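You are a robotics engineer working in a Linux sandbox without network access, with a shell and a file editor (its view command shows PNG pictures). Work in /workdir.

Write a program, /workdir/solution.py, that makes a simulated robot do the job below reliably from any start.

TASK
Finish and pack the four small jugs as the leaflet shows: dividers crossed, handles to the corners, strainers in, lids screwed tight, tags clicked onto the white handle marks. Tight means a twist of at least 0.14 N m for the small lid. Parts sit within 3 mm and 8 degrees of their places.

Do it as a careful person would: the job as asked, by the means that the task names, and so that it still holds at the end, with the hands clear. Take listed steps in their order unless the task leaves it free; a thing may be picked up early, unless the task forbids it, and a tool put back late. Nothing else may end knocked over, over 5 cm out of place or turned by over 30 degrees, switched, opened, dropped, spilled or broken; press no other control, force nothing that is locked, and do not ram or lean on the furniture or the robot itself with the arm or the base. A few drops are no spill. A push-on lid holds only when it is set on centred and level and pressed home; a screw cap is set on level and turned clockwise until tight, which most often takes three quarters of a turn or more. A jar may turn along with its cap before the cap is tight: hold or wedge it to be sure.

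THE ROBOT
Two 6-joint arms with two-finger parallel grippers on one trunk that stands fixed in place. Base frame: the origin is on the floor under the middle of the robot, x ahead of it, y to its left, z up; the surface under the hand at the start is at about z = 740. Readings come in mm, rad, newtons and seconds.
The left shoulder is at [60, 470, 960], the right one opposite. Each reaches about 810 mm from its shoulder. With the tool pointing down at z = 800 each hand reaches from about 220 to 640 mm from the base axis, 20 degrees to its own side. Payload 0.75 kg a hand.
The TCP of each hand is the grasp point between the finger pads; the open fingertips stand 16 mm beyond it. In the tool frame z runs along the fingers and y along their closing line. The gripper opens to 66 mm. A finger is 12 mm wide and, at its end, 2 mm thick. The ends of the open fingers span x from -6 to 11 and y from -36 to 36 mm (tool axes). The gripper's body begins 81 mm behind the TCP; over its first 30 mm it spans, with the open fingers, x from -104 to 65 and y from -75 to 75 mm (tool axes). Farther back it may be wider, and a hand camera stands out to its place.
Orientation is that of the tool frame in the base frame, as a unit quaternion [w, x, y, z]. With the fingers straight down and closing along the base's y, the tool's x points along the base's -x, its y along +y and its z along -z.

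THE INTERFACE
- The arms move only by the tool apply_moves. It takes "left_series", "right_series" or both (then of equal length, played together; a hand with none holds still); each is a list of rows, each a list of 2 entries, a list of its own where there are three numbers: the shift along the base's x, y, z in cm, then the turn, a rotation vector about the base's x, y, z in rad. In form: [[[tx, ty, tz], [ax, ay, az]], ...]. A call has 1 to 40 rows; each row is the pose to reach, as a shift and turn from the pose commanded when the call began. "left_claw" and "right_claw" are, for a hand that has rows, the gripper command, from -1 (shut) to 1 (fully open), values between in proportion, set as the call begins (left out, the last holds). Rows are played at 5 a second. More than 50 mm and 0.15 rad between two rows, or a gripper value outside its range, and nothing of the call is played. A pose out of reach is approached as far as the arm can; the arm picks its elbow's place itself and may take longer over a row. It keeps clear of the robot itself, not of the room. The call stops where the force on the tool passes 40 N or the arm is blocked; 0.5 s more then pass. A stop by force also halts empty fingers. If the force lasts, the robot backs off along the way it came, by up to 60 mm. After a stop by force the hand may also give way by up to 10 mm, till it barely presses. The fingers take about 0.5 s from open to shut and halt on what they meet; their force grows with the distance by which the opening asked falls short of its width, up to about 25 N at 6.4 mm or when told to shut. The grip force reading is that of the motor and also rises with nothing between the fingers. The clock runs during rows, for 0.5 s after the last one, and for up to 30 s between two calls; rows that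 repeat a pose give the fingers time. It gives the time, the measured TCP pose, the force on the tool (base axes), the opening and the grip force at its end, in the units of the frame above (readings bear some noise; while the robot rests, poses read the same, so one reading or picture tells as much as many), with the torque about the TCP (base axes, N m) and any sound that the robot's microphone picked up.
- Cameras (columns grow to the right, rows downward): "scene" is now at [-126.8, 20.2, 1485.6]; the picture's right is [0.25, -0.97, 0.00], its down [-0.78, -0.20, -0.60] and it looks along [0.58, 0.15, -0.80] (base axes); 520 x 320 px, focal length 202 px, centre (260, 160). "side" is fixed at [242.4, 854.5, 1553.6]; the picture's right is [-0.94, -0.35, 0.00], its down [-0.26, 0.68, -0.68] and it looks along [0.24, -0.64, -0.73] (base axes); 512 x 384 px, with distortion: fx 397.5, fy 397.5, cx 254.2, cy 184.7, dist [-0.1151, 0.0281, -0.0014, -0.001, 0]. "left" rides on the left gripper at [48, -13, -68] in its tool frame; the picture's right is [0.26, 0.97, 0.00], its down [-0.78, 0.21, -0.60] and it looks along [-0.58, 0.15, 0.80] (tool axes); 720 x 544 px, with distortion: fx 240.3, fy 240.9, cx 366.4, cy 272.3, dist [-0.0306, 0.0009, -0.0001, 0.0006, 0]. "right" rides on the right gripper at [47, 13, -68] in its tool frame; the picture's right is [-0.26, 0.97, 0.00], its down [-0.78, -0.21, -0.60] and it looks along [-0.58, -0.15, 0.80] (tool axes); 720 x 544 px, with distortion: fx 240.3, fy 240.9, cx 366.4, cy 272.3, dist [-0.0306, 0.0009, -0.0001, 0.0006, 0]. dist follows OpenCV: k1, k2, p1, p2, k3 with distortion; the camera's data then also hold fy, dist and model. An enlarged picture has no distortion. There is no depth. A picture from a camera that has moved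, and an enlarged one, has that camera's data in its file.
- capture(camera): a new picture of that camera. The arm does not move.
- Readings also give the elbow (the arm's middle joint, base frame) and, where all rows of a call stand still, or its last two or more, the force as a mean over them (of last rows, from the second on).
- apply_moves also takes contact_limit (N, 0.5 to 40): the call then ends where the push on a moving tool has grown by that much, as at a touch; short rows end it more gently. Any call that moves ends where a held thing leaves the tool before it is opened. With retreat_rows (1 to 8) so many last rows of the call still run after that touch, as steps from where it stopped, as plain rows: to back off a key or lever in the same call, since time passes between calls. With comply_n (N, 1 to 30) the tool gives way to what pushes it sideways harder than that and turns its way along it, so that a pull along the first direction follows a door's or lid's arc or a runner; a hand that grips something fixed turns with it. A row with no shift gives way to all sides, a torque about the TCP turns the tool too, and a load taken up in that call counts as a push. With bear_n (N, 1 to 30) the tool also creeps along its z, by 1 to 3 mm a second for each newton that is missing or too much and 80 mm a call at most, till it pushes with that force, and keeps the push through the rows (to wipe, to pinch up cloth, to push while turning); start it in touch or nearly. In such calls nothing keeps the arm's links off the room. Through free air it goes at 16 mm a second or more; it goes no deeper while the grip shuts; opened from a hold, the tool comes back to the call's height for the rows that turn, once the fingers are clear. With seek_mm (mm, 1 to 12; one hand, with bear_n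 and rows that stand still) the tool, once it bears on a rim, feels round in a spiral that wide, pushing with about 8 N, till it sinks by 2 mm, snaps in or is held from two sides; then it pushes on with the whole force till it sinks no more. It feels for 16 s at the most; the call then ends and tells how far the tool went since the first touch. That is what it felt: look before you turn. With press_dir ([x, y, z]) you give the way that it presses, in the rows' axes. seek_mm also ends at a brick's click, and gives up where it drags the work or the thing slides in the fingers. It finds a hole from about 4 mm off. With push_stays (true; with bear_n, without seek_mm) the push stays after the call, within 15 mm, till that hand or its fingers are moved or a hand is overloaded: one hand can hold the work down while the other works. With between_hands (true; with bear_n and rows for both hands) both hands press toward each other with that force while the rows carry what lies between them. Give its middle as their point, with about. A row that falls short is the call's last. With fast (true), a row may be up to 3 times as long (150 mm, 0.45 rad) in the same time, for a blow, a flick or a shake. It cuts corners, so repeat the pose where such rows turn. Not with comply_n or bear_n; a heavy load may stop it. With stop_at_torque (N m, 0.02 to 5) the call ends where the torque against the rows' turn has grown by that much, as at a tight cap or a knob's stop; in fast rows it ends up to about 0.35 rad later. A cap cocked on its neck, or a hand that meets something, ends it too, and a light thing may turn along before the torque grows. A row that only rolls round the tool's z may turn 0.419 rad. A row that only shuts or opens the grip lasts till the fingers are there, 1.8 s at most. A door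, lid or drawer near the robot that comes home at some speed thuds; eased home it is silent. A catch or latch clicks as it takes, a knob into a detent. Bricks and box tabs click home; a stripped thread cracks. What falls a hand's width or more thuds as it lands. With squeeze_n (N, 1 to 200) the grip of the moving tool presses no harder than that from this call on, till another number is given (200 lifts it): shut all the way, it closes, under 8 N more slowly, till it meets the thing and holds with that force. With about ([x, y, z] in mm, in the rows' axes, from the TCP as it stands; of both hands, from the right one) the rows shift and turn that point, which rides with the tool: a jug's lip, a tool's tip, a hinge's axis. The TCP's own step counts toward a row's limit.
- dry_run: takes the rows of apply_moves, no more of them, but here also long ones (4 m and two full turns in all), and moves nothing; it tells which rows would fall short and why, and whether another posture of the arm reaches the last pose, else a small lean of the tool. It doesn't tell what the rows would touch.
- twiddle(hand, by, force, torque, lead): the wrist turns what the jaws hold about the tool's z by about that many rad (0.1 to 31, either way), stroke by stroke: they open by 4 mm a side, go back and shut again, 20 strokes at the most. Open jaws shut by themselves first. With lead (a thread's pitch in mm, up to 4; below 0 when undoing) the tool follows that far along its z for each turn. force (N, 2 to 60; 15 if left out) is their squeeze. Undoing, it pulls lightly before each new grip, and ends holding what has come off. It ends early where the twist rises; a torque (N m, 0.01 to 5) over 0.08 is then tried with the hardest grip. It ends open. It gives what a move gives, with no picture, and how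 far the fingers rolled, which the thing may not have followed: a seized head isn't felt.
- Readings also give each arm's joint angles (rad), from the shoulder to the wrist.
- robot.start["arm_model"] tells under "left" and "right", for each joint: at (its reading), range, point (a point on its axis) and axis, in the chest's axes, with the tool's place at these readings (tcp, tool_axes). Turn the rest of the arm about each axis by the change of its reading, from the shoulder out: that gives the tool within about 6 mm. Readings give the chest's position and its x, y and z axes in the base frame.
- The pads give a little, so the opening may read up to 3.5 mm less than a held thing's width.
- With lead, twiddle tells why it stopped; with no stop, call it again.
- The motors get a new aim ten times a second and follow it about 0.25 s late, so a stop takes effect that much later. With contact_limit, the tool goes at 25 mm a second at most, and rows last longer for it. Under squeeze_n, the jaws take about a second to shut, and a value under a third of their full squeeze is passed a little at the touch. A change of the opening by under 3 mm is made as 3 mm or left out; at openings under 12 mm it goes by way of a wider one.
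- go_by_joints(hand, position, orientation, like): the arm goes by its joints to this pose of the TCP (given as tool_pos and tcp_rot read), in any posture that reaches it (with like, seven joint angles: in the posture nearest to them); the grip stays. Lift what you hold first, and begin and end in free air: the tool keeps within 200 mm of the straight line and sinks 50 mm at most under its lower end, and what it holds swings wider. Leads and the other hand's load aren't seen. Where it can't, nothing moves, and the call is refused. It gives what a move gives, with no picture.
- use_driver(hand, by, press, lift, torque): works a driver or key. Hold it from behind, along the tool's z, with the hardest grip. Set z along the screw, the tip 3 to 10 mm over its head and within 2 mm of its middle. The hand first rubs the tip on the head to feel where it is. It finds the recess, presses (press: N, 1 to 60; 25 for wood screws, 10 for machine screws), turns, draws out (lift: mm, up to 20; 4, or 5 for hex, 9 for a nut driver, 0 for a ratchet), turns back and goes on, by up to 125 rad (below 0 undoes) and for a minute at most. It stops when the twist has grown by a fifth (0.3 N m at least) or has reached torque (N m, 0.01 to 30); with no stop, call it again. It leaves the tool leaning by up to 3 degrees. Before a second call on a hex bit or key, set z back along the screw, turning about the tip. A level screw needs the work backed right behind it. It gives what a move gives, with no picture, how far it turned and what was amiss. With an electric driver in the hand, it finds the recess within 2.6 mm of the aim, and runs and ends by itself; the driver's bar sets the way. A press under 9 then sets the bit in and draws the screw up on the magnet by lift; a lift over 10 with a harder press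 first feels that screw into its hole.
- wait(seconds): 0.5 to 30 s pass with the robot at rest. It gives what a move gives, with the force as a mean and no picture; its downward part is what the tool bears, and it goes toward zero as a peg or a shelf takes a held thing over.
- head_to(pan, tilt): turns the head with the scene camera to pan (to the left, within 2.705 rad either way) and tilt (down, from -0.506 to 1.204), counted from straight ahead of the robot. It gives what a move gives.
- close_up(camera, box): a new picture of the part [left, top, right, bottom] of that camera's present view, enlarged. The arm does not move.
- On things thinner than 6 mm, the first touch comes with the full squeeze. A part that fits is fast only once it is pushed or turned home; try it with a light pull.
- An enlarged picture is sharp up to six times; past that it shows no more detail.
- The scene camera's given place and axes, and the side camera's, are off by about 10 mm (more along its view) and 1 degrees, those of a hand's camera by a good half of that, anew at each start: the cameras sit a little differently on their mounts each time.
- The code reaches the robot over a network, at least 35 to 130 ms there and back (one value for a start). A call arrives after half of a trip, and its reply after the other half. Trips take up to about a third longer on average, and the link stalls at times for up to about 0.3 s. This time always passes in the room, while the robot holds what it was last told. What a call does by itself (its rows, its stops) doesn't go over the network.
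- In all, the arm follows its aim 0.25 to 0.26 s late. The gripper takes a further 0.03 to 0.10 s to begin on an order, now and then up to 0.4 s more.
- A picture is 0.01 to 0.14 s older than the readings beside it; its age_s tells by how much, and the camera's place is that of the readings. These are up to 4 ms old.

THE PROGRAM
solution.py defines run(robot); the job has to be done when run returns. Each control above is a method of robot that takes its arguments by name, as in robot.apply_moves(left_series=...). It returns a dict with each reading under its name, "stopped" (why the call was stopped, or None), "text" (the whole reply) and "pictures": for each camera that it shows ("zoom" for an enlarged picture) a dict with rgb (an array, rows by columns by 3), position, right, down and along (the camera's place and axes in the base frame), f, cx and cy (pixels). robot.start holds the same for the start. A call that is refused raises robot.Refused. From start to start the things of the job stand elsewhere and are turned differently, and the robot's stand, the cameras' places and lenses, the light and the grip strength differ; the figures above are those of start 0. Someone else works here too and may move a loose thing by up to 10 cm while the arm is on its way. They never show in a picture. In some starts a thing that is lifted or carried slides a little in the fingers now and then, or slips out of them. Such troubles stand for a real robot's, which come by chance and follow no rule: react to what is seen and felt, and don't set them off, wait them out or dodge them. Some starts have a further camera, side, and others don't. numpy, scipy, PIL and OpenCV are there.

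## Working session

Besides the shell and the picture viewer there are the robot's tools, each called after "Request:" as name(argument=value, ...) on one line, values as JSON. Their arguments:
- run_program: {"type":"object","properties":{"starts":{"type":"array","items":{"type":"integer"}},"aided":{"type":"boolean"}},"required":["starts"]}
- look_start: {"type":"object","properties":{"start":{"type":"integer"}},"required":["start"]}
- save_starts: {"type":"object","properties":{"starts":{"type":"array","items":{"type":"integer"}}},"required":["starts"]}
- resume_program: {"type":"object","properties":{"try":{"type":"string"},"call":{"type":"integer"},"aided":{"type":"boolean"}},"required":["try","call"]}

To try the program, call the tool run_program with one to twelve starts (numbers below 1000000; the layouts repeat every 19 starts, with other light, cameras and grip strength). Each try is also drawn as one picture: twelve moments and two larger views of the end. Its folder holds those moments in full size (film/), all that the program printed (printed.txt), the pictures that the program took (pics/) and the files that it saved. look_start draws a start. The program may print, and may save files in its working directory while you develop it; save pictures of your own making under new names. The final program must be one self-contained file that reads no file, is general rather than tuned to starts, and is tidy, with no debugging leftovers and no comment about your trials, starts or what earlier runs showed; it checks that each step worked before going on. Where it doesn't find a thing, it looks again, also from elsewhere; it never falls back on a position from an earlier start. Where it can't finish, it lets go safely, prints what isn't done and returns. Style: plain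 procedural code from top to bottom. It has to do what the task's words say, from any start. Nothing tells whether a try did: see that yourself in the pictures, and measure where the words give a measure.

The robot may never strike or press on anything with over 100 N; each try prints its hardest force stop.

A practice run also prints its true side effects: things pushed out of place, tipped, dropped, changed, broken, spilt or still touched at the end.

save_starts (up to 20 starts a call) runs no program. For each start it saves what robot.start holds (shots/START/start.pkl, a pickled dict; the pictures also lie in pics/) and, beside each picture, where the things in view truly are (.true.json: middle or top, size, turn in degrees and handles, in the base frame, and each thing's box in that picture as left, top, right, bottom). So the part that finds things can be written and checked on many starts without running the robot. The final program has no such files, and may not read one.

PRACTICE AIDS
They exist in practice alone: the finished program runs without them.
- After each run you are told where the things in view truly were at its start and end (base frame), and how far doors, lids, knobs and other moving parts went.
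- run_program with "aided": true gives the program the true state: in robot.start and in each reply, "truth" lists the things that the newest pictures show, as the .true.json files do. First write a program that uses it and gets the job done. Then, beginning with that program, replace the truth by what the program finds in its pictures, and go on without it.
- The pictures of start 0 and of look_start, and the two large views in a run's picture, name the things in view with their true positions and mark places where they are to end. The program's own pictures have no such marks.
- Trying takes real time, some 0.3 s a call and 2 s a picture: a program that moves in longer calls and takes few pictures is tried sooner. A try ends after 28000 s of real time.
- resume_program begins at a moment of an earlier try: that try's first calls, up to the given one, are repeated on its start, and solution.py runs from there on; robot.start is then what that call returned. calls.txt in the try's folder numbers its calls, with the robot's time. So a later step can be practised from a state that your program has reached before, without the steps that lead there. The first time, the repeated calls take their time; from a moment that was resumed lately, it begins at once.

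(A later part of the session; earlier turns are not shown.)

```bash
cd /workdir && cat src/70_dividers.py src/72_jugs.py src/74_strainers.py src/76_lids.py src/78_tags.py src/90_job.py; cat dev/full.py; cat mk.py; cat lp.sh lg2.sh
```

```text
# ---------------------------------------------------------------- dividers

def divider_cells(divider):
    first = -90 if divider["kind"] == "divider" else 0
    return [standing(0, 0, FLOOR, first + flip) for flip in (0, 180)]


def fetch_divider(divider):
    """The right hand takes a divider by one end and passes it to the left one, which holds it near its middle."""
    meetings = [standing(340, 30, 885, yaw) for yaw in (90, -90)]

    def by_near_end(grasp):
        pads = carry(grasp, (PAD, 0, 4))
        return 0 if abs(pads[0]) > 90 and carry(divider["pose"], pads)[1] < divider["pose"][1, 3] else np.inf

    def left_plan():
        places = [the_carton()["pose"] @ cell for cell in divider_cells(divider)]
        return best_grasp("left", divider, divider["pose"], places, 110)

    if not holder(divider):
        pick("right", divider, lambda: best_grasp("right", divider, divider["pose"], meetings, 0, by_near_end))
        go("right", above("right", tool("right"), 30), 10)
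    hover("right", lambda: min(meetings, key=lambda pose: holding("right", pose)[1, 3]))
    place = pick("left", divider, left_plan)
    divider["cell"] = min(divider_cells(divider), key=lambda cell: np.abs(the_carton()["pose"] @ cell - place).sum())
    let_go("right", 24, 45)
    rest("right")


def insert_divider(divider):
    """One lower corner goes in first and is set against its wall; then the other one follows."""
    corner, rim = shift(CARD_LENGTH), WALL_TOP - FLOOR

    def posed(along, height, tilt):
        return place_of(divider) @ shift(along, 0, height) @ corner @ turn("y", tilt) @ inverse(corner)

    for _ in range(3):
        hover("left", lambda: posed(-5, rim + 25, 4), the_carton())
        foot = divider["grasp"][:3, 3]
        settle("left", holding("left", posed(-5, rim + 10, 4)), 1.2, foot)
        lower("left", holding("left", posed(-5, rim - 8, 4)), foot)
        settle("left", holding("left", posed(1.5, rim - 10, 4)), 1.0, foot, 3)
        servo("left", holding("left", posed(1.5, rim - 12, 2)), foot)
        servo("left", holding("left", posed(1.5, rim - 14, 0)), foot)
        look("left")  # DBG
        left = lower("left", holding("left", posed(0, 0, 0)), foot, 14, 6)
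        check_hold("left")
        trace("LEFT", float(left), between(place_of(divider), divider["pose"]))  # DBG
        if max(left, (divider["pose"] - place_of(divider))[2, 3]) < 6 and tilt_of(divider["pose"]) < 4:
            release_in_carton(divider)
            return
        go("left", above("left", tool("left"), rim + 25 - left), 10)
    raise Trouble("a divider does not go down into the carton")


def put_divider(divider):
    if divider["on"] is None:
        if holder(divider) != "left":
            fetch_divider(divider)
        insert_divider(divider)
    centre(divider, 2.4)


# ---------------------------------------------------------------- jugs

def jug_in(cell):
    return next((jug for jug in things("jug") if jug["on"] and jug["cell"] is cell), None)


def insert_jug(cell):
    """Takes the handiest loose jug and lets it down into a cell, with its handle to the corner."""
    rim, jug = WALL_TOP - FLOOR, world["left"]["held"]
    if jug is None:
        loose = [jug for jug in things("jug") if jug["on"] is None]
        for jug in loose:
            jug["cell"] = cell
        jug = min(loose, key=lambda jug: plan_in_carton(jug)[0])
        pick("left", jug, lambda: plan_in_carton(jug))
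        go("left", above("left", tool("left"), 30), 8)
        check_hold("left")
    hover("left", lambda: place_of(jug) @ shift(3.5, 0, rim + 22), the_carton())
    foot = jug["grasp"][:3, 3]
    settle("left", holding("left", place_of(jug) @ shift(3.5, 0, rim + 8)), 2.0, foot)
    if lower("left", holding("left", place_of(jug) @ shift(3.5, 0, 20)), foot, 16) > 12:
        raise Trouble("a jug does not go down into its cell")
    check_hold("left")
    spot("left", the_carton())
    stand(jug)


def put_jug(cell):
    if jug_in(cell) is None:
        insert_jug(cell)
    centre(jug_in(cell), 2.0)


# ---------------------------------------------------------------- strainers

def part_of(jug, kind):
    return next((part for part in things(kind) if part["on"] is jug), None)


def insert_strainer(jug):
    """The strainer's body is led into the neck; its flange is let go just over the rim."""
    strainer, goal = fetch("strainer", lambda: [jug["pose"] @ standing(0, 0, SEAT + 33, yaw) for yaw in range(0, 360, 30)], 35)
    yaw = yaw_of(inverse(jug["pose"]) @ goal)

    def posed(z):
        return jug["pose"] @ standing(0, 0, z, yaw)

    for _ in range(3):
        hover("left", lambda: posed(RIM + 14), jug)
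        foot = strainer["grasp"][:3, 3]
        release = RIM + 4 - carry(inverse(strainer["grasp"]), finger_section(0))[:, 2].min()
        settle("left", holding("left", posed(NECK + 10)), 1.0, foot, level=7)
        left = lower("left", holding("left", posed(release)), foot)
        trace("LEFT", float(left), between(posed(release), strainer["pose"]))  # DBG
        if left < 12:
            let_go("left", 52, 45)
            strainer["pose"], strainer["on"] = posed(SEAT), jug
            return
        go("left", above("left", tool("left"), 25), 8)
    raise Trouble("a strainer does not go into its jug")


def put_strainer(cell):
    jug = jug_in(cell)
    if part_of(jug, "strainer") is None:
        insert_strainer(jug)
    strainer = part_of(jug, "strainer")
    in_place("left", jug)
    seat = strainer["pose"]
    seen = spot("left", strainer)
    trace("RESULT", between(seat, strainer["pose"]), float(seen))  # DBG
    off, strainer["pose"] = between(seat, strainer["pose"]), seat
    if not seen or np.linalg.norm(off[:3]) > 4:
        raise Trouble("a strainer does not sit in its jug")


# ---------------------------------------------------------------- lids

THREAD_START, THREAD_TURN = 163.0, 360.0    # the lid's height as its thread takes, and the turn from there
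THREAD_END = 159.5
SNUG, TIGHT = 0.17, 0.34                    # N m as read; the wrist's friction adds up to 0.05


def wrist(hand):
    return np.degrees(read_joints(hand)[5])


def roll(degrees, step, **options):
    """Turns the left tool clockwise about its own axis; gives the angle by which it went."""
    aim, count, before = world["left"]["aim"], int(np.ceil(degrees / step)), wrist("left")
    stopped = play("left", [aim @ turn("z", degrees * k / count) for k in range(1, count + 1)], **options)
    return wrist("left") - before, stopped


def twist_felt():
    return world["reply"]["left_moment"][2]


def set_lid_on(jug):
    """Sets a lid level into a jug's mouth, turned so that its lever will end over the handle."""
    def posed(z):
        return jug["pose"] @ standing(0, 0, z, THREAD_TURN)

    def upright_and_wound_back(grasp):
        wound = np.degrees(joints_for("left", posed(THREAD_START) @ grasp)[5])
        return np.inf if tilt_of(grasp) > 1 else max(0, wound) / 60

    lid, _ = fetch("lid", lambda: [posed(THREAD_START + 8)], 12, upright_and_wound_back)
    for _ in range(4):
        hover("left", lambda: posed(RIM + 18), jug)
        foot = lid["grasp"][:3, 3]
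        settle("left", holding("left", posed(RIM + 7)), 0.8, foot)
        left = lower("left", holding("left", posed(THREAD_START)), foot, 6, 5)
        trace("LEFT", float(left), between(posed(THREAD_START), lid["pose"]))  # DBG
        if left < 4:
            lid["on"], lid["turned"] = jug, 0.0
            return
        go("left", above("left", tool("left"), 12), 5)
    raise Trouble("a lid does not go into its jug")


def release_lid(lid):
    """Lets go of a lid that sits in its jug."""
    jug = lid["on"]
    lid["pose"] = standing(*carry(jug["pose"], (0, 0, THREAD_START - min(lid["turned"], THREAD_TURN) / 120)), yaw_of(lid["pose"]))
    pose, world["left"]["held"] = lid["pose"], None
    let_go("left", 66, 58)
    lid["pose"] = pose


def regrip(lid):
    """Takes a lid that sits in its jug anew, upright and with the wrist wound back."""
    def plan():
        upright = [grasp for grasp, _ in grasps("lid") if tilt_of(grasp) < 1]
        return 0, min(upright, key=lambda grasp: wrapped(np.degrees(joints_for("left", lid["pose"] @ grasp)[5]) - 15)), None

    if holder(lid):
        release_lid(lid)
    pick("left", lid, plan)


def tighten(lid):
    """Screws a lid down till it stops. The hand presses on it, so that the jug stands firm on its place."""
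    axis, lead = place_of(lid["on"])[:2, 3], np.zeros(2)

    def press(newtons):
        now = tool("left")
        lead[:] = np.clip(lead + 0.5 * (axis - now[:2, 3]), -6, 6)
        bear("left", pointing((*(axis + lead), now[2, 3]), yaw_of(now) + 180), -newtons * UP)

    fresh = holder(lid) and np.hypot(*lid["grasp"][:2, 3]) < 2 and tilt_of(lid["grasp"]) < 2
    firm, stop_at, snug_at = False, -np.inf, np.inf
    for _ in range(90):
        ahead = THREAD_TURN - lid["turned"]
        if not fresh or wrist("left") > 160 or (ahead < 200 and wrist("left") + ahead > 140 and not firm):
            regrip(lid)
            fresh, firm, lead[:] = True, False, 0
        if ahead > 30 and twist_felt() < SNUG:
            press(7)
            went, _ = roll(min(60, ahead - 25, 166 - wrist("left")), 8, stop_at_torque=0.2)
            firm = False
        else:
            if not firm:
                press(10)
            went, _ = roll(4 if twist_felt() < SNUG else 2, 2)
            firm = True
        lid["turned"] += went
        trace("TURN", float(lid["turned"]), "twist", float(twist_felt()), "Fz", float(force("left")[2]), lid["pose"][:3, 3])  # DBG
        snug_at = min(snug_at, lid["turned"]) if twist_felt() > SNUG else np.inf
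        if twist_felt() > TIGHT or (lid["turned"] > snug_at + 35 and twist_felt() > SNUG + 0.04):
            if lid["turned"] > THREAD_TURN - 8 or lid["turned"] < stop_at + 10:
                return
            stop_at, fresh = lid["turned"], False
    raise Trouble("a lid does not get tight")


def put_lid(cell):
    jug = jug_in(cell)
    if part_of(jug, "lid") is None:
        draw_carton_near()
        set_lid_on(jug)
    lid = part_of(jug, "lid")
    if not lid.get("tight"):
        tighten(lid)
        release_lid(lid)
        in_place("left", lid)
        seen = lid["pose"]
        in_place("left", jug)
        trace("RESULT", between(jug["pose"], seen), "jug", between(place_of(jug), jug["pose"]))  # DBG
        lid["pose"], lid["tight"] = standing(*carry(jug["pose"], (0, 0, THREAD_END)), yaw_of(seen)), True
    centre(jug, 2.2)


# ---------------------------------------------------------------- tags

TAG_PLACE = shift(MARK[0], 0, MARK[2] + CLIP)
ASTRIDE = 6.5                   # below this height over its place, both legs of a tag's clip are beside the bar


def push_down(hand, pose, newtons):
    """Pushes the held tag down in short, corrected steps till it snaps or that force is felt; gives the height left."""
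    arm, tag = world[hand], world[hand]["held"]
    top, bands = tag["grasp"][:3, 3], (arm["bias"].copy(), arm["way"].copy())
    for _ in range(16):
        height = (tag["pose"] - pose)[2, 3]
        servo(hand, holding(hand, shift(z=height - (4.0 if force(hand)[2] < 8 else 2.8)) @ pose), top, 1.5)
        trace("PUSH", force(hand), (inverse(pose) @ tag["pose"])[:3, 3], world["snapped"])  # DBG
        if world["snapped"] or force(hand)[2] > newtons or (tag["pose"] - pose)[2, 3] < -4:
            break
    arm["bias"], arm["way"] = bands
    bear(hand, tool(hand), -2 * UP, top)
    return (tag["pose"] - pose)[2, 3]


def hang(hand, tag, support, local):
    """Hangs the held tag astride the rail or a jug's handle; its disc goes down beside that first, clear of the lid."""
    on_jug = support["kind"] == "jug"

    def posed(height, aside):
        return support["pose"] @ local @ shift(-max(0, aside) * on_jug, -aside, height)

    hover(hand, lambda: posed(TAG_RISE, 9), support)
    world["snapped"] = False
    for aside in (-0.4, -1.8, 1.0, -3.0):
        if lower(hand, holding(hand, posed(29, 6)), step=18) > 6:
            break
        if not (check_hold(hand) and spot(hand, support)):
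            raise Trouble("the tag or the %s is not to be seen" % support["kind"])
        legs = carry(tag["grasp"], (0, 0, -14))
        servo(hand, holding(hand, posed(23, 1)), legs)
        settle(hand, holding(hand, posed(18, aside)), 0.9, legs, 4)
        look(hand, bounds(tag, tag["pose"], 10))  # DBG
        if push_down(hand, posed(0, aside / 2), 20 if on_jug else 8) < ASTRIDE or world["snapped"]:
            return
        look(hand, bounds(tag, tag["pose"], 10))  # DBG
        go(hand, holding(hand, posed(31, 4)), 8)
    raise Trouble("a tag does not go on the %s" % support["kind"])


def hang_on_jug():
    """Hangs the handiest loose tag on one of the jugs that have none."""
    bare = [jug for jug in things("jug") if part_of(jug, "tag") is None]
    draw_carton_near()
    tag, goal = fetch("tag", lambda: [jug["pose"] @ TAG_PLACE @ shift(z=12) for jug in bare], TAG_RISE - 12)
    jug = min(bare, key=lambda jug: np.linalg.norm((jug["pose"] @ TAG_PLACE - goal)[:3, 3]))
    hang("left", tag, jug, TAG_PLACE)
    tag["on"], tag["fast"] = jug, world["snapped"]
    return tag


def slide_home(tag):
    """Pushes a tag that has not snapped down again, and then farther out and in along the handle."""
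    if not holder(tag):
        pick("left", tag, lambda: best_grasp("left", tag, tag["pose"], [tag["pose"]], 20))
    grip("left", 0, squeeze_n=200)
    start = tag["on"]["pose"] @ TAG_PLACE
    for along in (0, -4, 4, -8, 8):
        level = shift(z=(tag["pose"] - start)[2, 3] + 1)
        settle("left", holding("left", level @ start @ shift(along)), 1.2, tag["grasp"][:3, 3], 4)
        push_down("left", start @ shift(along), 24)
        tag["fast"] = world["snapped"]
        if tag["fast"]:
            return
    raise Trouble("a tag does not click")


def put_tag(count):
    """Sees to it that so many tags have clicked on."""
    if sum(tag.get("fast", False) for tag in things("tag")) >= count:
        return
    tag = next((tag for tag in things("tag") if tag["on"] and not tag["fast"]), None) or hang_on_jug()
    if not tag["fast"]:
        slide_home(tag)
    jug = tag["on"]
    trace("HOME", (inverse(jug["pose"] @ TAG_PLACE) @ tag["pose"])[:3, 3])  # DBG
    let_go("left", WIDTHS["tag"][1], 50)
    tag["pose"] = jug["pose"] @ TAG_PLACE
    in_place("left", jug)
    trace("RESULT", "jug", between(place_of(jug), jug["pose"]), "TRUE", true_tag(tag))  # DBG


# ---------------------------------------------------------------- the job

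def recover():
    """Sees what the hands still hold, lifts them clear, and looks for what they have lost."""
    lost = []
    for hand in HANDS:
        world["reply"] = world["robot"].wait(seconds=0.5)
        thing = world[hand]["held"]
        if thing and not fits_grip(hand, thing):
            world[hand]["held"] = None
            lost.append((hand, thing))
        elif thing and thing["kind"] == "lid" and thing["on"]:
            release_lid(thing)
        elif thing and (thing["kind"] == "carton" or thing["on"]):
            let_go(hand, WIDTHS[thing["kind"]][1], 60)
        if world[hand]["held"] is None and gap(hand) < 20:
            grip(hand, 24)
        go(hand, clear_above(hand, tool(hand)), 10)
    for hand, thing in lost:
        if thing["on"] is None:
            relocate(thing, standing(*thing["pose"][:2, 3], TABLE + TOPS[thing["kind"]][1], yaw_of(thing["pose"])))
            in_place(hand, thing)
    thing = world["right"]["held"]
    if thing and "divider" not in thing["kind"]:
        set_down("right", thing["from"])


def attempt(step, *arguments):
    """Does a step; after a trouble it puts the arms in order and tries again, three times in all."""
    for tries in range(3):
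        try:
            if tries:
                recover()
            return step(*arguments)
        except Trouble as trouble:
            print("Trouble:", trouble)
            trace("TROUBLE", trouble)  # DBG
    raise Trouble("three tries have failed")


def leave():
    """Sets down what the hands hold, and takes them away from the work."""
    for hand in HANDS:
        try:
            thing = world[hand]["held"]
            if thing:
                set_down(hand, thing["from"])
            rest(hand)
        except Trouble as trouble:
            print("Trouble:", trouble)


def steps():
    """The steps of the job in their order: what each one is called, its function and its arguments."""
    def each(name, step, arguments=CELLS):
        return [("%s %d" % (name, k + 1), step, argument) for k, argument in enumerate(arguments)]

    return ([("finding the parts", lambda: take_stock(calibrate())),
             ("carton within reach", draw_carton_near),
             ("divider", lambda: put_divider(things("divider")[0])),
             ("cross divider", lambda: put_divider(things("cross divider")[0])),
             ("carton within reach", draw_carton_near)]
            + each("jug", put_jug) + each("strainer", put_strainer) + each("lid", put_lid)
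            + each("tag", put_tag, (1, 2, 3, 4)) + each("last look at jug", lambda cell: centre(jug_in(cell), 2.0)))


def run(robot):
    set_up(robot)
    to_do = steps()
    try:
        while to_do:
            attempt(*to_do[0][1:])
            to_do.pop(0)
    except (Trouble, robot.Refused) as trouble:
        print("Stopped: %s. Not done: %s." % (trouble, ", ".join(step[0] for step in to_do)))
    leave()
import traceback as _tb
def report():
    """true state, where the aid gives it"""
    T=_log.get('truth')
    if T: trace('TRUTH',*[(t['name'][-5:],t['centre'],t['yaw'],t['tilt']) for t in (T if isinstance(T,list) else T['things'])])
def run(robot):
    d=begin(robot); to_do=steps(); first=world.get('step',_FIRST if d else 0)
    if d and 'step' not in world and first>=9:
        name_cells()
    for t in world['things']: t.setdefault('from',t['pose'])
    for j in things('jug'):
        if 'cell' in j: j['cell']=min(CELLS,key=lambda c:np.abs(c-j['cell']).sum())
    try:
        for k,(name,*step) in enumerate(to_do):
            if k<first or k in _SKIP: continue
            if k>=_LAST: break
            trace('STEP',k,name,'real %d'%(_time.time()-_log['t0']),'cpu %d'%_time.process_time())
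            attempt(*step); world['step']=k+1; checkpoint('s%02d'%(k+1))
        print('done',int(world['reply']['t']))
    except (Trouble,robot.Refused) as t:
        print('STOPPED at',k,name,t); trace('STOPPED',_tb.format_exc())
    except Exception:
        print('CRASH at',k,name,_tb.format_exc()[-600:]); trace('CRASH',_tb.format_exc()); return
    leave(); trace('END','real %d'%(_time.time()-_log['t0']),'cpu %d'%_time.process_time())
import os as _os
_FIRST,_LAST,_SKIP=13,99,()
#!/usr/bin/env python
"""mk.py main.py [checkpoint.pkl] : dev build;  mk.py final : final build"""
import sys,glob,base64,pickle,re
src=''.join(open(f).read() for f in sorted(glob.glob('src/*.py')))
if sys.argv[1]=='final':
    out=''.join(l for l in src.splitlines(True) if not l.rstrip().endswith('# DBG'))
else:
    out=src+open('dev/dbg.py').read()+open('dev/common.py').read()
    extra=[a for a in sys.argv[2:] if '=' in a]; sys.argv=[a for a in sys.argv if '=' not in a]
    if len(sys.argv)>2:
        b=open(sys.argv[2],'rb').read(); out+='_RESUME=%r\n'%base64.b64encode(b).decode(); print('resume at call',pickle.loads(b)['call'])
    out+=open(sys.argv[1]).read()+''.join(e+'\n' for e in extra)
compile(out,'solution.py','exec'); open('solution.py','w').write(out); print(len(out.splitlines()),'lines')
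#!/bin/bash
./lt.sh $1 "${2:-.}" ${3:-150} | sed 's/^[0-9]*\.[0-9] //' | awk '/^PUSH/{gsub(/[\[\]]/,""); printf "%d@(%.1f %.1f %.1f)%s ", $4,$5,$6,$7,($8=="True"?"SNAP":""); next}{print}' | grep -v "^checkpoint" | cut -c1-600
#!/bin/bash
sed -n "/${2:-.}/,${5:-\$}p" runs/$1/log.txt | grep -v -E "^[0-9.]+ (${3:-fit|search|servo|route}) " | sed 's/  */ /g; s/\[ /[/g; s/ \]/]/g; s/np.float64//g' | sed -E 's/ lag \[[^]]*\]//; s/play left //; s/\{\} at //' | cut -c1-${4:-230}
```

```bash
cd /workdir && cat dev/dbg.py dev/common.py; cat lt.sh; ls runs/047_start6 | head -50; cat runs/047_start6/printed.txt
```

```text
import pickle as _pickle, time as _time
_log = {"n": 0, "f": None, "t0": _time.time()}
def _fmt(a):
    if isinstance(a, np.ndarray): return np.array2string(a, precision=2, suppress_small=True, max_line_width=250).replace("\n", "")
    if isinstance(a, float): return "%.2f" % a
    return str(a)
def trace(*a):
    if _log.get("off"):
        if _log["off"] == "print": print(*map(_fmt, a))
        return
    if _log["f"] is None: _log["f"] = open("log.txt", "w")
    r = world["reply"]
    if a[0] == "play":
        h = a[1]; _log["calls"] = _log.get("calls", 0) + 1
        extra = [l for l in r["text"].split("\n") if not l.startswith(("t:", "left", "right", "chest", "head", "stops so far"))]
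        a = a + ("at", tool(h)[:3, 3], "lag", between(world[h]["aim"], read_pose(h)), "F", r[h + "_ft_force"], "M", r[h + "_moment"], "gap", gap(h), r[h + "_gripper_force"], extra or "")
    _log["f"].write("%.1f " % r.get("t", -1) + " ".join(map(_fmt, a)) + "\n"); _log["f"].flush()
def keep(view):
    if _log.get("off"): return
    _log["n"] += 1; view["n"] = _log["n"]
    st = {k: world[k] for k in world if k not in ("robot", "reply", "cov")}
    _pickle.dump({"view": dict(view, rgb=cv2.imencode(".png", view["rgb"])[1]), "world": st, "reply": {k: v for k, v in world["reply"].items() if k not in ("pictures", "arm_model")}}, open("v%03d.pkl" % _log["n"], "wb"))
    trace("view", _log["n"], view["camera"])
import faulthandler as _fh
_LIMIT = 6000
def _watch():
    if _log.get("off"): return
    if _time.time() - _log["t0"] > _LIMIT: raise SystemExit("watchdog: total time")
    _fh.dump_traceback_later(240, exit=True)
class _Counted:
    """counts calls, keeps truth"""
    def __init__(s, robot): s._r = robot; s.start = robot.start; s.Refused = robot.Refused
    def __getattr__(s, name):
        f = getattr(s._r, name)
        def call(**kw):
            _watch(); r = f(**kw); _log["call"] = _log.get("call", 0) + 1
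            if r.get("truth"): _log["truth"] = r["truth"]
            _log["last"] = r
            return r
        return call
def checkpoint(name):
    if _log.get("off"): return
    st = {k: world[k] for k in world if k not in ("robot", "reply", "cov")}
    _pickle.dump({"world": st, "call": _log.get("call", 0), "n": _log["n"], "reply": {k: v for k, v in world["reply"].items() if k not in ("pictures", "arm_model")}}, open("cp_%s.pkl" % name, "wb"))
    trace("checkpoint", name, "call", _log.get("call", 0))
def begin(robot):
    """dev entry: set up afresh or from an embedded checkpoint"""
    _watch(); robot = _Counted(robot)
    if _RESUME is None:
        set_up(robot); return None
    import base64
    d = _pickle.loads(base64.b64decode(_RESUME)); world.clear(); world.update(d["world"]); world.update(robot=robot, reply=d["reply"])
    _log["call"] = d["call"]; _log["n"] = d["n"]
    return d
_RESUME = None
def packed():
    c=things('carton')[0]
    return [min(things('jug'),key=lambda j:np.linalg.norm((j['pose']-c['pose']@cell)[:3,3])) for cell in CELLS]
def tr(name,near):
    if 'truth' not in _log: return None
    T=[t for t in _log['truth'] if t['name']==name] if isinstance(_log['truth'],list) else [t for t in _log['truth']['things'] if t['name']==name]
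    if not T: return None
    t=min(T,key=lambda t:np.linalg.norm(np.array(t['centre'][:2])-near[:2])); return [t[k] for k in t if k not in ('name','box','size')]
def said():
    return [l for l in world['reply']['text'].split('\n') if not l.startswith(("t:", "left", "right", "chest", "head"))] or ''
def name_cells():
    for j,cell in zip(packed(),CELLS): j['cell']=cell
def true_tag(tag):
    T=_log.get('truth'); T=T if isinstance(T,list) or not T else T['things']
    j=tag['on'] and tr('small jug',carry(tag['on']['pose'],(-20,0,0)))
    t=tr('clip tag',tag['pose'][:3,3])
    if j and t: return (inverse(standing(*j[0],j[1])@shift(20,0,-86)@TAG_PLACE)@standing(*t[0],t[1])@shift(0,1.2,27.5))[:3,3],t[1]-j[1],t[2],j[2]
#!/bin/bash
./lg2.sh $1 "${2:-.}" 'fit|search|servo|route|play|view|match|hold|found' ${3:-130} | awk '/TURN/{printf "%d:%s/%d ", $3,$5,$7; next}{print}'
calls.txt
cp_s01.pkl
cp_s02.pkl
cp_s03.pkl
cp_s04.pkl
cp_s05.pkl
cp_s06.pkl
cp_s07.pkl
cp_s08.pkl
cp_s09.pkl
cp_s10.pkl
cp_s11.pkl
cp_s12.pkl
cp_s13.pkl
cp_s14.pkl
cp_s15.pkl
cp_s16.pkl
cp_s17.pkl
cp_s18.pkl
cp_s19.pkl
cp_s20.pkl
cp_s21.pkl
cp_s22.pkl
cp_s23.pkl
cp_s24.pkl
cp_s25.pkl
film
film.png
log.txt
pics
printed.txt
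solution.py
v001.pkl
v002.pkl
v003.pkl
v004.pkl
v005.pkl
v006.pkl
v007.pkl
v008.pkl
v009.pkl
v010.pkl
v011.pkl
v012.pkl
v013.pkl
v014.pkl
v015.pkl
v016.pkl
v017.pkl
v018.pkl
Trouble: a jug is not where it was put
Trouble: a tag does not click
done 1855
```

```bash
cd /workdir && ./lp.sh 047_start6 'STEP 5 ' 170 | grep -E "STEP|TROUBLE|OFF|RESULT|HOME|SNAP|found" | cut -c1-260 | head -120
```

```text
STEP 5 jug 1 real 228 cpu 64
OFF jug [-0.28 0.15 -0.1] -0.25
STEP 6 jug 2 real 253 cpu 67
OFF jug [-0.47 -0.14 0.21] 0.08
STEP 7 jug 3 real 282 cpu 70
OFF jug [0.31 0.01 0.1] -0.12
STEP 8 jug 4 real 308 cpu 73
OFF jug [0.22 -0.13 -0.29] -0.22
STEP 9 strainer 1 real 334 cpu 77
RESULT [-0.81 0.52 -0.65 -0. 0. 0.02] 0.88
STEP 10 strainer 2 real 355 cpu 80
RESULT [0.55 0.79 -0.61 -0. -0. 0.02] 0.96
STEP 11 strainer 3 real 380 cpu 84
RESULT [0.4 -0.22 -0.63 -0. 0. 0.02] 0.94
STEP 12 strainer 4 real 427 cpu 92
RESULT [0.03 -0.69 -0.76 -0. -0. 0.02] 0.94
STEP 13 lid 1 real 473 cpu 99
239:0.08/6 298:0.03/9 334:0.02/8 338:0.06/7 341:0.11/8 345:0.14/12 349:0.14/12 353:0.21/7 355:0.19/12 357:0.21/13 359:0.20/7 361:0.22/15 363:0.26/6 365:0.31/9 367:0.26/12 368:0.28/10 371:0.27/10 372:0.28/7 374:0.29/9 376:0.29/9 378:0.27/12 380:0.31/10 382:0.28
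389:0.44/14 829.9 RESULT [-0.46 0.53 159.75 -0. -0. 1.39] jug [4.58 13.4 0.19 0. 0. -20.83]
OFF jug [6.49 -12.71 0.55] -20.65
OFF jug [-0.46 -0.76 0.13] 0.32
STEP 14 lid 2 real 621 cpu 117
241:-0.01/7 301:0.03/0 334:0.05/1 337:0.06/7 341:0.04/7 345:0.11/5 348:0.13/7 352:0.19/6 354:0.22/5 356:0.23/6 358:0.24/6 360:0.24/8 362:0.31/6 364:0.32/7 366:0.27/5 368:0.31/6 369:0.35/5 1026.6 RESULT [-0.43 0.15 159.52 -0. 0. -0.4] jug [-5.06 0.04 0.3 0. 0. 
OFF jug [3.98 -4.13 0.15] -6.36
OFF jug [-0.16 0.91 0.11] -0.14
STEP 15 lid 3 real 755 cpu 134
238:0.06/8 298:0.03/8 334:0.00/6 337:0.02/9 341:0.07/8 345:0.11/8 348:0.14/9 353:0.14/8 356:0.21/7 358:0.25/8 360:0.28/9 362:0.23/8 364:0.28/8 365:0.27/8 368:0.26/7 369:0.29/8 370:0.53/8 1184.5 RESULT [-0.39 -0.09 159.43 -0. -0. -1.21] jug [2.32 3.57 0.41 0. 0
OFF jug [4.08 0.78 -0.25] -3.47
OFF jug [3.07 9.04 -0.5] 4.11
OFF jug [0.34 -0.22 0.03] 0.63
STEP 16 lid 4 real 906 cpu 152
212:-0.01/10 273:-0.02/8 333:0.07/3 337:0.10/8 340:0.12/9 344:0.12/9 348:0.11/9 352:0.15/9 355:0.17/9 358:0.23/9 359:0.31/8 361:0.29/8 363:0.32/9 365:0.30/9 365:0.63/8 1380.7 RESULT [-0.39 0.06 159.27 0. -0. 1.08] jug [-0.26 -0.83 0.02 -0. 0. -4.76]
OFF jug [0.37 -1.51 -0.36] -4.78
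STEP 17 tag 1 real 997 cpu 159
3@(0.5 0.2 14.9) 3@(-0.6 -0.1 10.8) 3@(-0.4 -0.2 6.8) 3@(0.2 0.1 2.6) 5@(0.9 0.1 -0.5) 10@(1.8 0.7 -1.0) 13@(1.8 0.8 -1.2) 14@(1.1 0.6 -1.4) 17@(1.0 0.5 -2.5) 14@(0.4 0.1 -5.8)SNAP HOME [0.38 -0.16 -6.17]
RESULT jug [-1.26 -1.16 -0.29 -0. 0. -4.36] TRUE (array([0.73823828, 1.305831 , 0.4]), 1.0, 0, 0)
STEP 18 tag 2 real 1036 cpu 164
2@(0.1 0.2 15.3) 2@(0.6 0.5 9.9) 3@(0.5 -0.6 7.4) 3@(0.4 0.4 3.6) 4@(0.8 0.5 -0.1) 12@(-2.5 -2.4 -0.8) 12@(-1.1 -1.0 -0.8) 14@(0.1 -0.7 -1.1) 15@(0.8 -0.5 -2.9) 9@(-0.7 1.2 -14.7)SNAP HOME [-0.34 0.6 -14.72]
RESULT jug [-1.24 -1.75 -0.09 0. -0. 0.01] TRUE (array([0.19364333, 1.35148415, 0.4]), -1.0, 0, 0)
STEP 19 tag 3 real 1102 cpu 172
2@(-0.2 0.1 13.9) 3@(-0.0 0.7 9.8) 2@(0.6 -0.5 5.8) 1@(0.3 -0.9 2.0) 2@(-0.0 -0.6 -1.4) 9@(-2.2 1.9 -2.4) 9@(-2.5 0.7 -2.7) 11@(-0.8 0.4 -2.5) 13@(0.0 -0.1 -10.1) 2@(-1.0 1.1 -9.5) 0@(0.8 0.6 -7.6) 0@(1.0 -1.5 -7.8) 0@(-2.3 -0.4 -8.3) 0@(-0.3 0.6 -6.2) TROUBLE
5@(-2.6 -0.6 -3.3) 10@(-2.7 0.3 -3.4) 14@(-0.4 0.3 -3.6) 11@(-0.2 -0.0 -3.7) 15@(0.7 0.2 -4.2)SNAP HOME [1.82 -0.09 -3.86]
RESULT jug [-4.98 -4.64 -0.22 -0. 0. -1.14] TRUE (array([120.82454449, -126.29383608, 0.4]), 88.0, 0, 0)
STEP 20 tag 4 real 1230 cpu 179
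1@(0.3 0.3 16.8) 0@(-0.2 0.0 14.3) -1@(0.2 0.2 12.9) 1@(-1.2 -0.1 12.3) 0@(0.2 0.3 8.1) 2@(0.2 0.3 4.3) 4@(-1.9 0.3 1.6) 6@(-2.2 0.2 1.5) 8@(-1.8 0.2 0.7) 11@(-1.9 -0.0 0.1) 13@(-1.0 -0.0 -1.7)SNAP HOME [-0.48 0.59 -1.75]
RESULT jug [-0.04 -0.25 0.28 -0. -0. -0.66] TRUE (array([128.42401728, 129.9745611 , 0.4]), -90.0, 0, 0)
STEP 21 last look at jug 1 real 1296 cpu 185
OFF jug [-0.23 0.13 0.35] -0.80
STEP 22 last look at jug 2 real 1298 cpu 187
OFF jug [6.51 0.32 0.02] -1.37
OFF jug [0.11 0.01 0.33] -0.39
STEP 23 last look at jug 3 real 1322 cpu 192
OFF jug [-0.54 -0.09 0.03] 0.27
STEP 24 last look at jug 4 real 1327 cpu 193
OFF jug [0.43 -1.11 -0.29] -4.35
```

View /workdir/runs/047_start6/film.png

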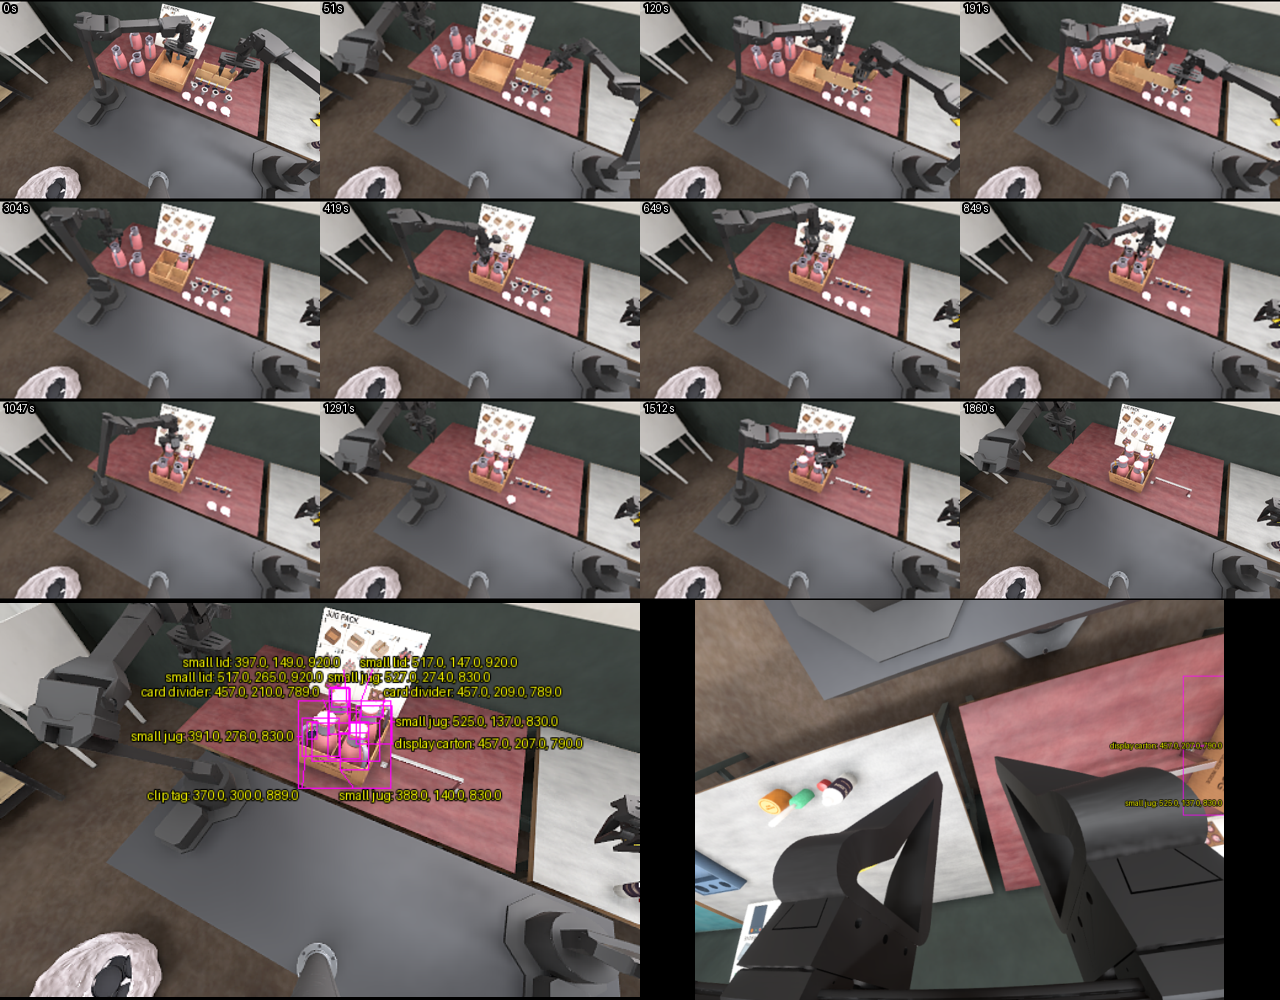

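```bash
cd /workdir && ./lg2.sh 047_start6 'STEP 19 ' 'fit|search|servo|route' 220 | sed -n 1,95p
```

```text
1535.7 STEP 19 tag 3 real 1102 cpu 172
1535.7 PLAN tag [461.44 -122.46 808.55] inf
1542.2 21 [262.87 516.69 1079.8] F [-0.2, -0.3, -4.4] M [0.11, -0.12, 0.04] gap 33.60 0.10 
1542.2 PICK right tag 6.41 [-0.02 0. 7.48] lean 16.00 yaw 180.00
1547.0 play right 20 {'right_claw': 0.030303030303030276} at [456.22 -118.42 879.49] F [-10.1, -10.1, -0.8] M [0.05, -0.17, 0.04] gap 33.60 0.00 
1547.0 view 222 right
1547.0 match tag [461.17 -122.68 808.94] -89.79 0.01 by [-0.27 -0.22 0.39 -0. 0.01 -0.05] found 0.68 0.68
1548.8 play right 4 [460.41 -122.97 844.92] F [0.6, 1.2, 2.8] M [-0.21, 0.05, 0.01] gap 33.60 0.00 
1548.8 view 223 right
1548.8 match tag [461.15 -122.59 809.26] -89.79 0.00 by [-0.02 0.09 0.32 0. 0. 0.] found 0.84 0.84
1550.4 play right 3 [460.72 -122.78 836.56] F [0.5, 1.7, 2.8] M [-0.2, 0.1, -0.03] gap 33.60 0.10 
1551.7 play right 3 [459.78 -124.21 823.28] F [-8.5, -8.0, 2.2] M [-0.02, -0.05, -0.01] gap 33.60 0.10 
1552.7 play right 2 [460.6 -123.33 817.15] F [-9.4, -7.4, 2.3] M [-0.21, 0.09, 0.01] gap 33.60 0.20 
1552.7 AT tag [-0.55 -0.76 0.41 -0.51 0.38 -0.21]
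1555.0 play right 4 {'squeeze_n': 14.0, 'right_claw': (-1.0)} at [461.17 -122.31 816.6] F [-6.5, -6.6, 2.0] M [0.11, 0.01, -0.02] gap 20.80 13.10 
1556.6 play right 5 [462.66 -121.22 851.89] F [3.3, 4.3, -4.2] M [0.12, -0.11, 0.04] gap 20.80 13.00 
1563.2 play right 28 [480.46 -31.71 995.25] F [-1.2, -2.0, -2.0] M [-0.07, -0.09, -0.03] gap 20.80 13.10 
1566.3 play right 12 [472.75 -8.11 884.69] F [1.4, 1.4, 2.3] M [-0.17, 0.08, 0.05] gap 20.80 12.30 
1566.3 view 224 right
1566.3 hold tag pose [472.38 -6.21 877.37] 90.77 tilt 2.04 found 0.90
1566.3 view 225 right
1566.3 match rail [460.98 -93.88 806.76] -89.67 0.01 by [-0.47 0.57 0. 0.01 0. 0.08] found 0.64 0.64
1568.0 play right 2 [464.94 -9.32 861.55] F [13.1, 13.3, -1.4] M [-0.05, 0.17, 0.05] gap 20.80 12.90 
1569.7 play right 5 [465.8 -8.21 850.03] F [-1.5, -1.0, 2.5] M [-0.16, 0.08, 0.07] gap 20.80 12.50 
1570.7 play right 2 [465.75 -8.36 844.77] F [-2.2, -3.1, 1.7] M [-0.17, 0.09, 0.04] gap 20.80 12.90 
1570.7 view 226 right
1570.7 hold tag pose [465.79 -6.78 837.65] 91.12 tilt 1.10 found 0.84
1570.7 view 227 right
1570.7 match rail [460.85 -93.88 806.76] -90.04 0.02 by [-0.13 -0. 0. 0.02 -0. -0.36] found 0.86 0.86
1572.6 play right 3 [462.11 -8.93 835.3] F [12.0, 12.3, -3.1] M [-0.16, 0.07, 0.12] gap 20.80 12.60 
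1573.7 play right 2 [460.15 -7.57 834.89] F [8.8, 8.3, -3.3] M [-0.02, 0.04, -0.01] gap 20.80 12.60 
1573.7 view 228 right
1574.9 play right 2 [460.6 -7.35 834.41] F [9.6, 9.5, -1.9] M [-0.19, 0.12, 0.1] gap 20.80 12.80 
1574.9 PUSH [9.6 9.5 -1.9] [0.5 -0.62 18.09] False
1575.9 play right 2 [460.05 -8.4 829.84] F [10.7, 11.4, -2.2] M [-0.16, 0.04, 0.05] gap 20.80 12.20 
1575.9 PUSH [10.7 11.4 -2.2] [-0.55 -0.1 13.52] False
1577.2 play right 3 [460.19 -8.71 828.76] F [-8.6, -8.7, 0.7] M [0.07, -0.25, -0.03] gap 20.80 12.50 
1577.2 PUSH [-8.6 -8.7 0.7] [-0.83 -0.2 12.45] False
1578.2 play right 2 [460.34 -8.39 824.05] F [-8.5, -9.1, 1.6] M [0.04, 0.0, 0.04] gap 20.80 12.40 
1578.2 PUSH [-8.5 -9.1 1.6] [-0.56 -0.35 7.72] False
1579.3 play right 2 [460.32 -7.92 821.25] F [-6.7, -7.3, 2.6] M [-0.06, 0.16, 0.0] gap 20.80 12.70 
1579.3 PUSH [-6.7 -7.3 2.6] [-0.1 -0.32 4.91] False
1580.3 play right 2 [460.31 -5.99 818.8] F [-7.1, -7.5, 1.6] M [0.12, -0.17, -0.01] gap 20.80 13.20 
1580.3 PUSH [-7.1 -7.5 1.6] [1.87 -0.31 2.48] False
1581.3 play right 2 [460.53 -6.26 816.35] F [-7.1, -6.9, 3.0] M [0.16, -0.05, -0.02] gap 20.80 13.00 
1581.3 PUSH [-7.1 -6.9 3.] [1.57 -0.52 0.02] False
1582.6 play right 3 [460.53 -6.23 816.22] F [11.3, 9.8, 2.5] M [-0.2, 0.11, 0.1] gap 20.80 11.80 
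1582.6 PUSH [11.3 9.8 2.5] [1.61 -0.52 -0.11] False
1583.7 play right 2 [460.37 -6.6 816.18] F [11.0, 9.8, 4.2] M [-0.19, 0.12, 0.09] gap 20.80 12.50 
1583.7 PUSH [11. 9.8 4.2] [1.27 -0.4 -0.13] False
1584.7 play right 2 [460.58 -6.93 816.35] F [10.4, 9.0, 5.0] M [-0.16, 0.14, 0.07] gap 20.80 12.90 
1584.7 PUSH [10.4 9. 5.] [0.98 -0.63 0.05] False
1586.2 play right 4 [460.67 -7.05 815.71] F [-5.7, -5.3, 12.6] M [-0.08, -0.08, 0.02] gap 20.80 12.30 
1586.2 PUSH [-5.7 -5.3 12.6] [0.86 -0.71 -0.6] False
1587.7 play right 4 [460.49 -7.06 815.9] F [0.0, -0.2, 1.1] M [0.08, -0.17, -0.05] gap 20.80 12.90 
1589.3 play right 4 {'right_claw': (0.030303030303030276)} at [460.51 -7.1 815.37] F [4.8, 4.6, 0.0] M [-0.07, 0.23, 0.06] gap 33.80 0.10 
1591.6 play right 8 [460.5 -6.98 863.87] F [1.0, 2.9, -5.1] M [0.05, -0.23, -0.04] gap 33.80 0.00 
1591.6 view 229 right
1591.6 match tag [460.58 -5.82 809.45] 88.94 0.01 by [-0.65 -0.78 0.18 -0. 0.01 -1.01] found 0.80 0.80
1596.7 play right 20 [252.93 -442.29 1021.94] F [4.9, -0.2, 2.3] M [0.07, -0.11, 0.01] gap 33.80 0.00 
1596.7 PICK left tag 5.92 [0.02 -0. 7.48] lean 16.00 yaw -0.00
1602.4 25 {'left_claw': 0.030303030303030276} at [460.6 -5.47 883.39] F [2.0, -2.5, 3.3] M [0.21, 0.07, -0.01] gap 33.60 0.20 
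1602.4 view 230 left
1602.4 match tag [461.06 -4.12 809.15] 88.77 0.00 by [0.49 1.71 -0.3 0. 0. -0.16] found 0.84 0.82
1604.2 4 [458.69 -1.92 835.99] F [6.7, -7.9, 0.2] M [0.16, 0.07, -0.05] gap 33.60 0.00 
1604.2 view 231 left
1604.2 match tag [460.97 -3.77 809.34] 88.99 0.00 by [-0.09 0.35 0.19 0. -0. 0.21] found 0.57 0.57
1605.5 2 [459.28 -4.76 839.14] F [-1.5, 1.6, 1.1] M [0.08, 0.15, -0.05] gap 33.60 0.10 
1606.5 2 [461.63 -4.58 838.98] F [-0.2, 0.9, 2.6] M [0.1, 0.19, -0.04] gap 33.60 0.10 
1607.6 2 [460.81 -3.73 831.97] F [-9.4, 8.7, 0.6] M [-0.09, -0.19, 0.01] gap 33.60 0.00 
1608.8 3 [459.27 -2.85 821.42] F [3.0, -3.1, 3.0] M [0.17, 0.07, -0.03] gap 33.60 0.00 
1609.9 2 [460.6 -3.51 817.03] F [1.9, -2.0, 2.1] M [0.07, 0.2, -0.03] gap 33.60 0.00 
1609.9 AT tag [-0.38 0.25 0.21 -0.11 -0.17 0.06]
1612.2 4 {'squeeze_n': 14.0, 'left_claw': (-1.0)} at [461. -1.45 813.72] F [-6.5, 5.6, 1.9] M [-0.14, -0.07, 0.06] gap 20.80 12.70 
1613.8 5 [462.58 -2.3 851.5] F [4.0, -3.3, -4.1] M [-0.19, -0.1, 0.04] gap 20.80 12.60 
1621.4 33 [550.78 307.8 987.28] F [6.5, -3.3, -1.2] M [-0.03, -0.05, -0.04] gap 20.80 12.60 
1621.4 view 232 left
1621.4 hold tag pose [552.51 310.01 981.57] -136.11 tilt 2.58 found 0.88
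1621.4 view 233 left
1621.4 match jug [513.89 260.74 745.31] -135.38 0.02 by [-0.94 -0.49 0.15 -0.01 -0.01 0.63] found 0.83 0.84
1624.3 4 [548.92 305.33 982.2] F [-10.2, 4.8, -2.4] M [0.02, -0.2, -0.04] gap 20.80 12.30 
1625.3 2 [549.59 304.93 981.47] F [-3.8, 1.6, 1.3] M [0.12, 0.13, 0.04] gap 20.80 12.20 
1626.4 2 [550.79 303.87 979.79] F [2.2, -0.3, 3.6] M [0.13, 0.15, 0.01] gap 20.80 12.10 
1627.8 4 [549.58 302.86 962.52] F [-0.7, 0.7, 1.6] M [-0.09, -0.07, 0.03] gap 20.80 11.90 
1629.1 3 [548.75 302.72 952.85] F [1.6, -0.8, 3.0] M [0.0, 0.2, -0.01] gap 20.80 11.70 
1629.1 view 234 left
1629.1 hold tag pose [550.42 305.33 946.51] -135.38 tilt 0.22 found 0.95
1629.1 view 235 left
1629.1 match jug [513.6 260.89 745.07] -136.14 0.03 by [-0.29 0.15 -0.23 -0.03 -0.02 -0.76] found 0.80 0.80
1631.8 3 [548.77 294.98 944.99] F [1.4, -0.5, 3.4] M [0.01, 0.2, 0.05] gap 20.80 12.50 
1632.8 2 [548.52 294.86 939.29] F [-2.3, 0.6, 1.1] M [0.02, 0.03, 0.01] gap 20.80 12.40 
1633.8 2 [549.55 294.16 939.24] F [3.4, -2.1, 2.3] M [0.02, 0.17, 0.0] gap 20.80 12.50 
1633.8 view 236 left
1635.1 2 [549.55 294.2 936.89] F [3.8, -0.3, 2.3] M [0.04, 0.19, 0.07] gap 20.80 12.20 
1635.1 PUSH [3.8 -0.3 2.3] [-0.23 0.08 13.91] False
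```

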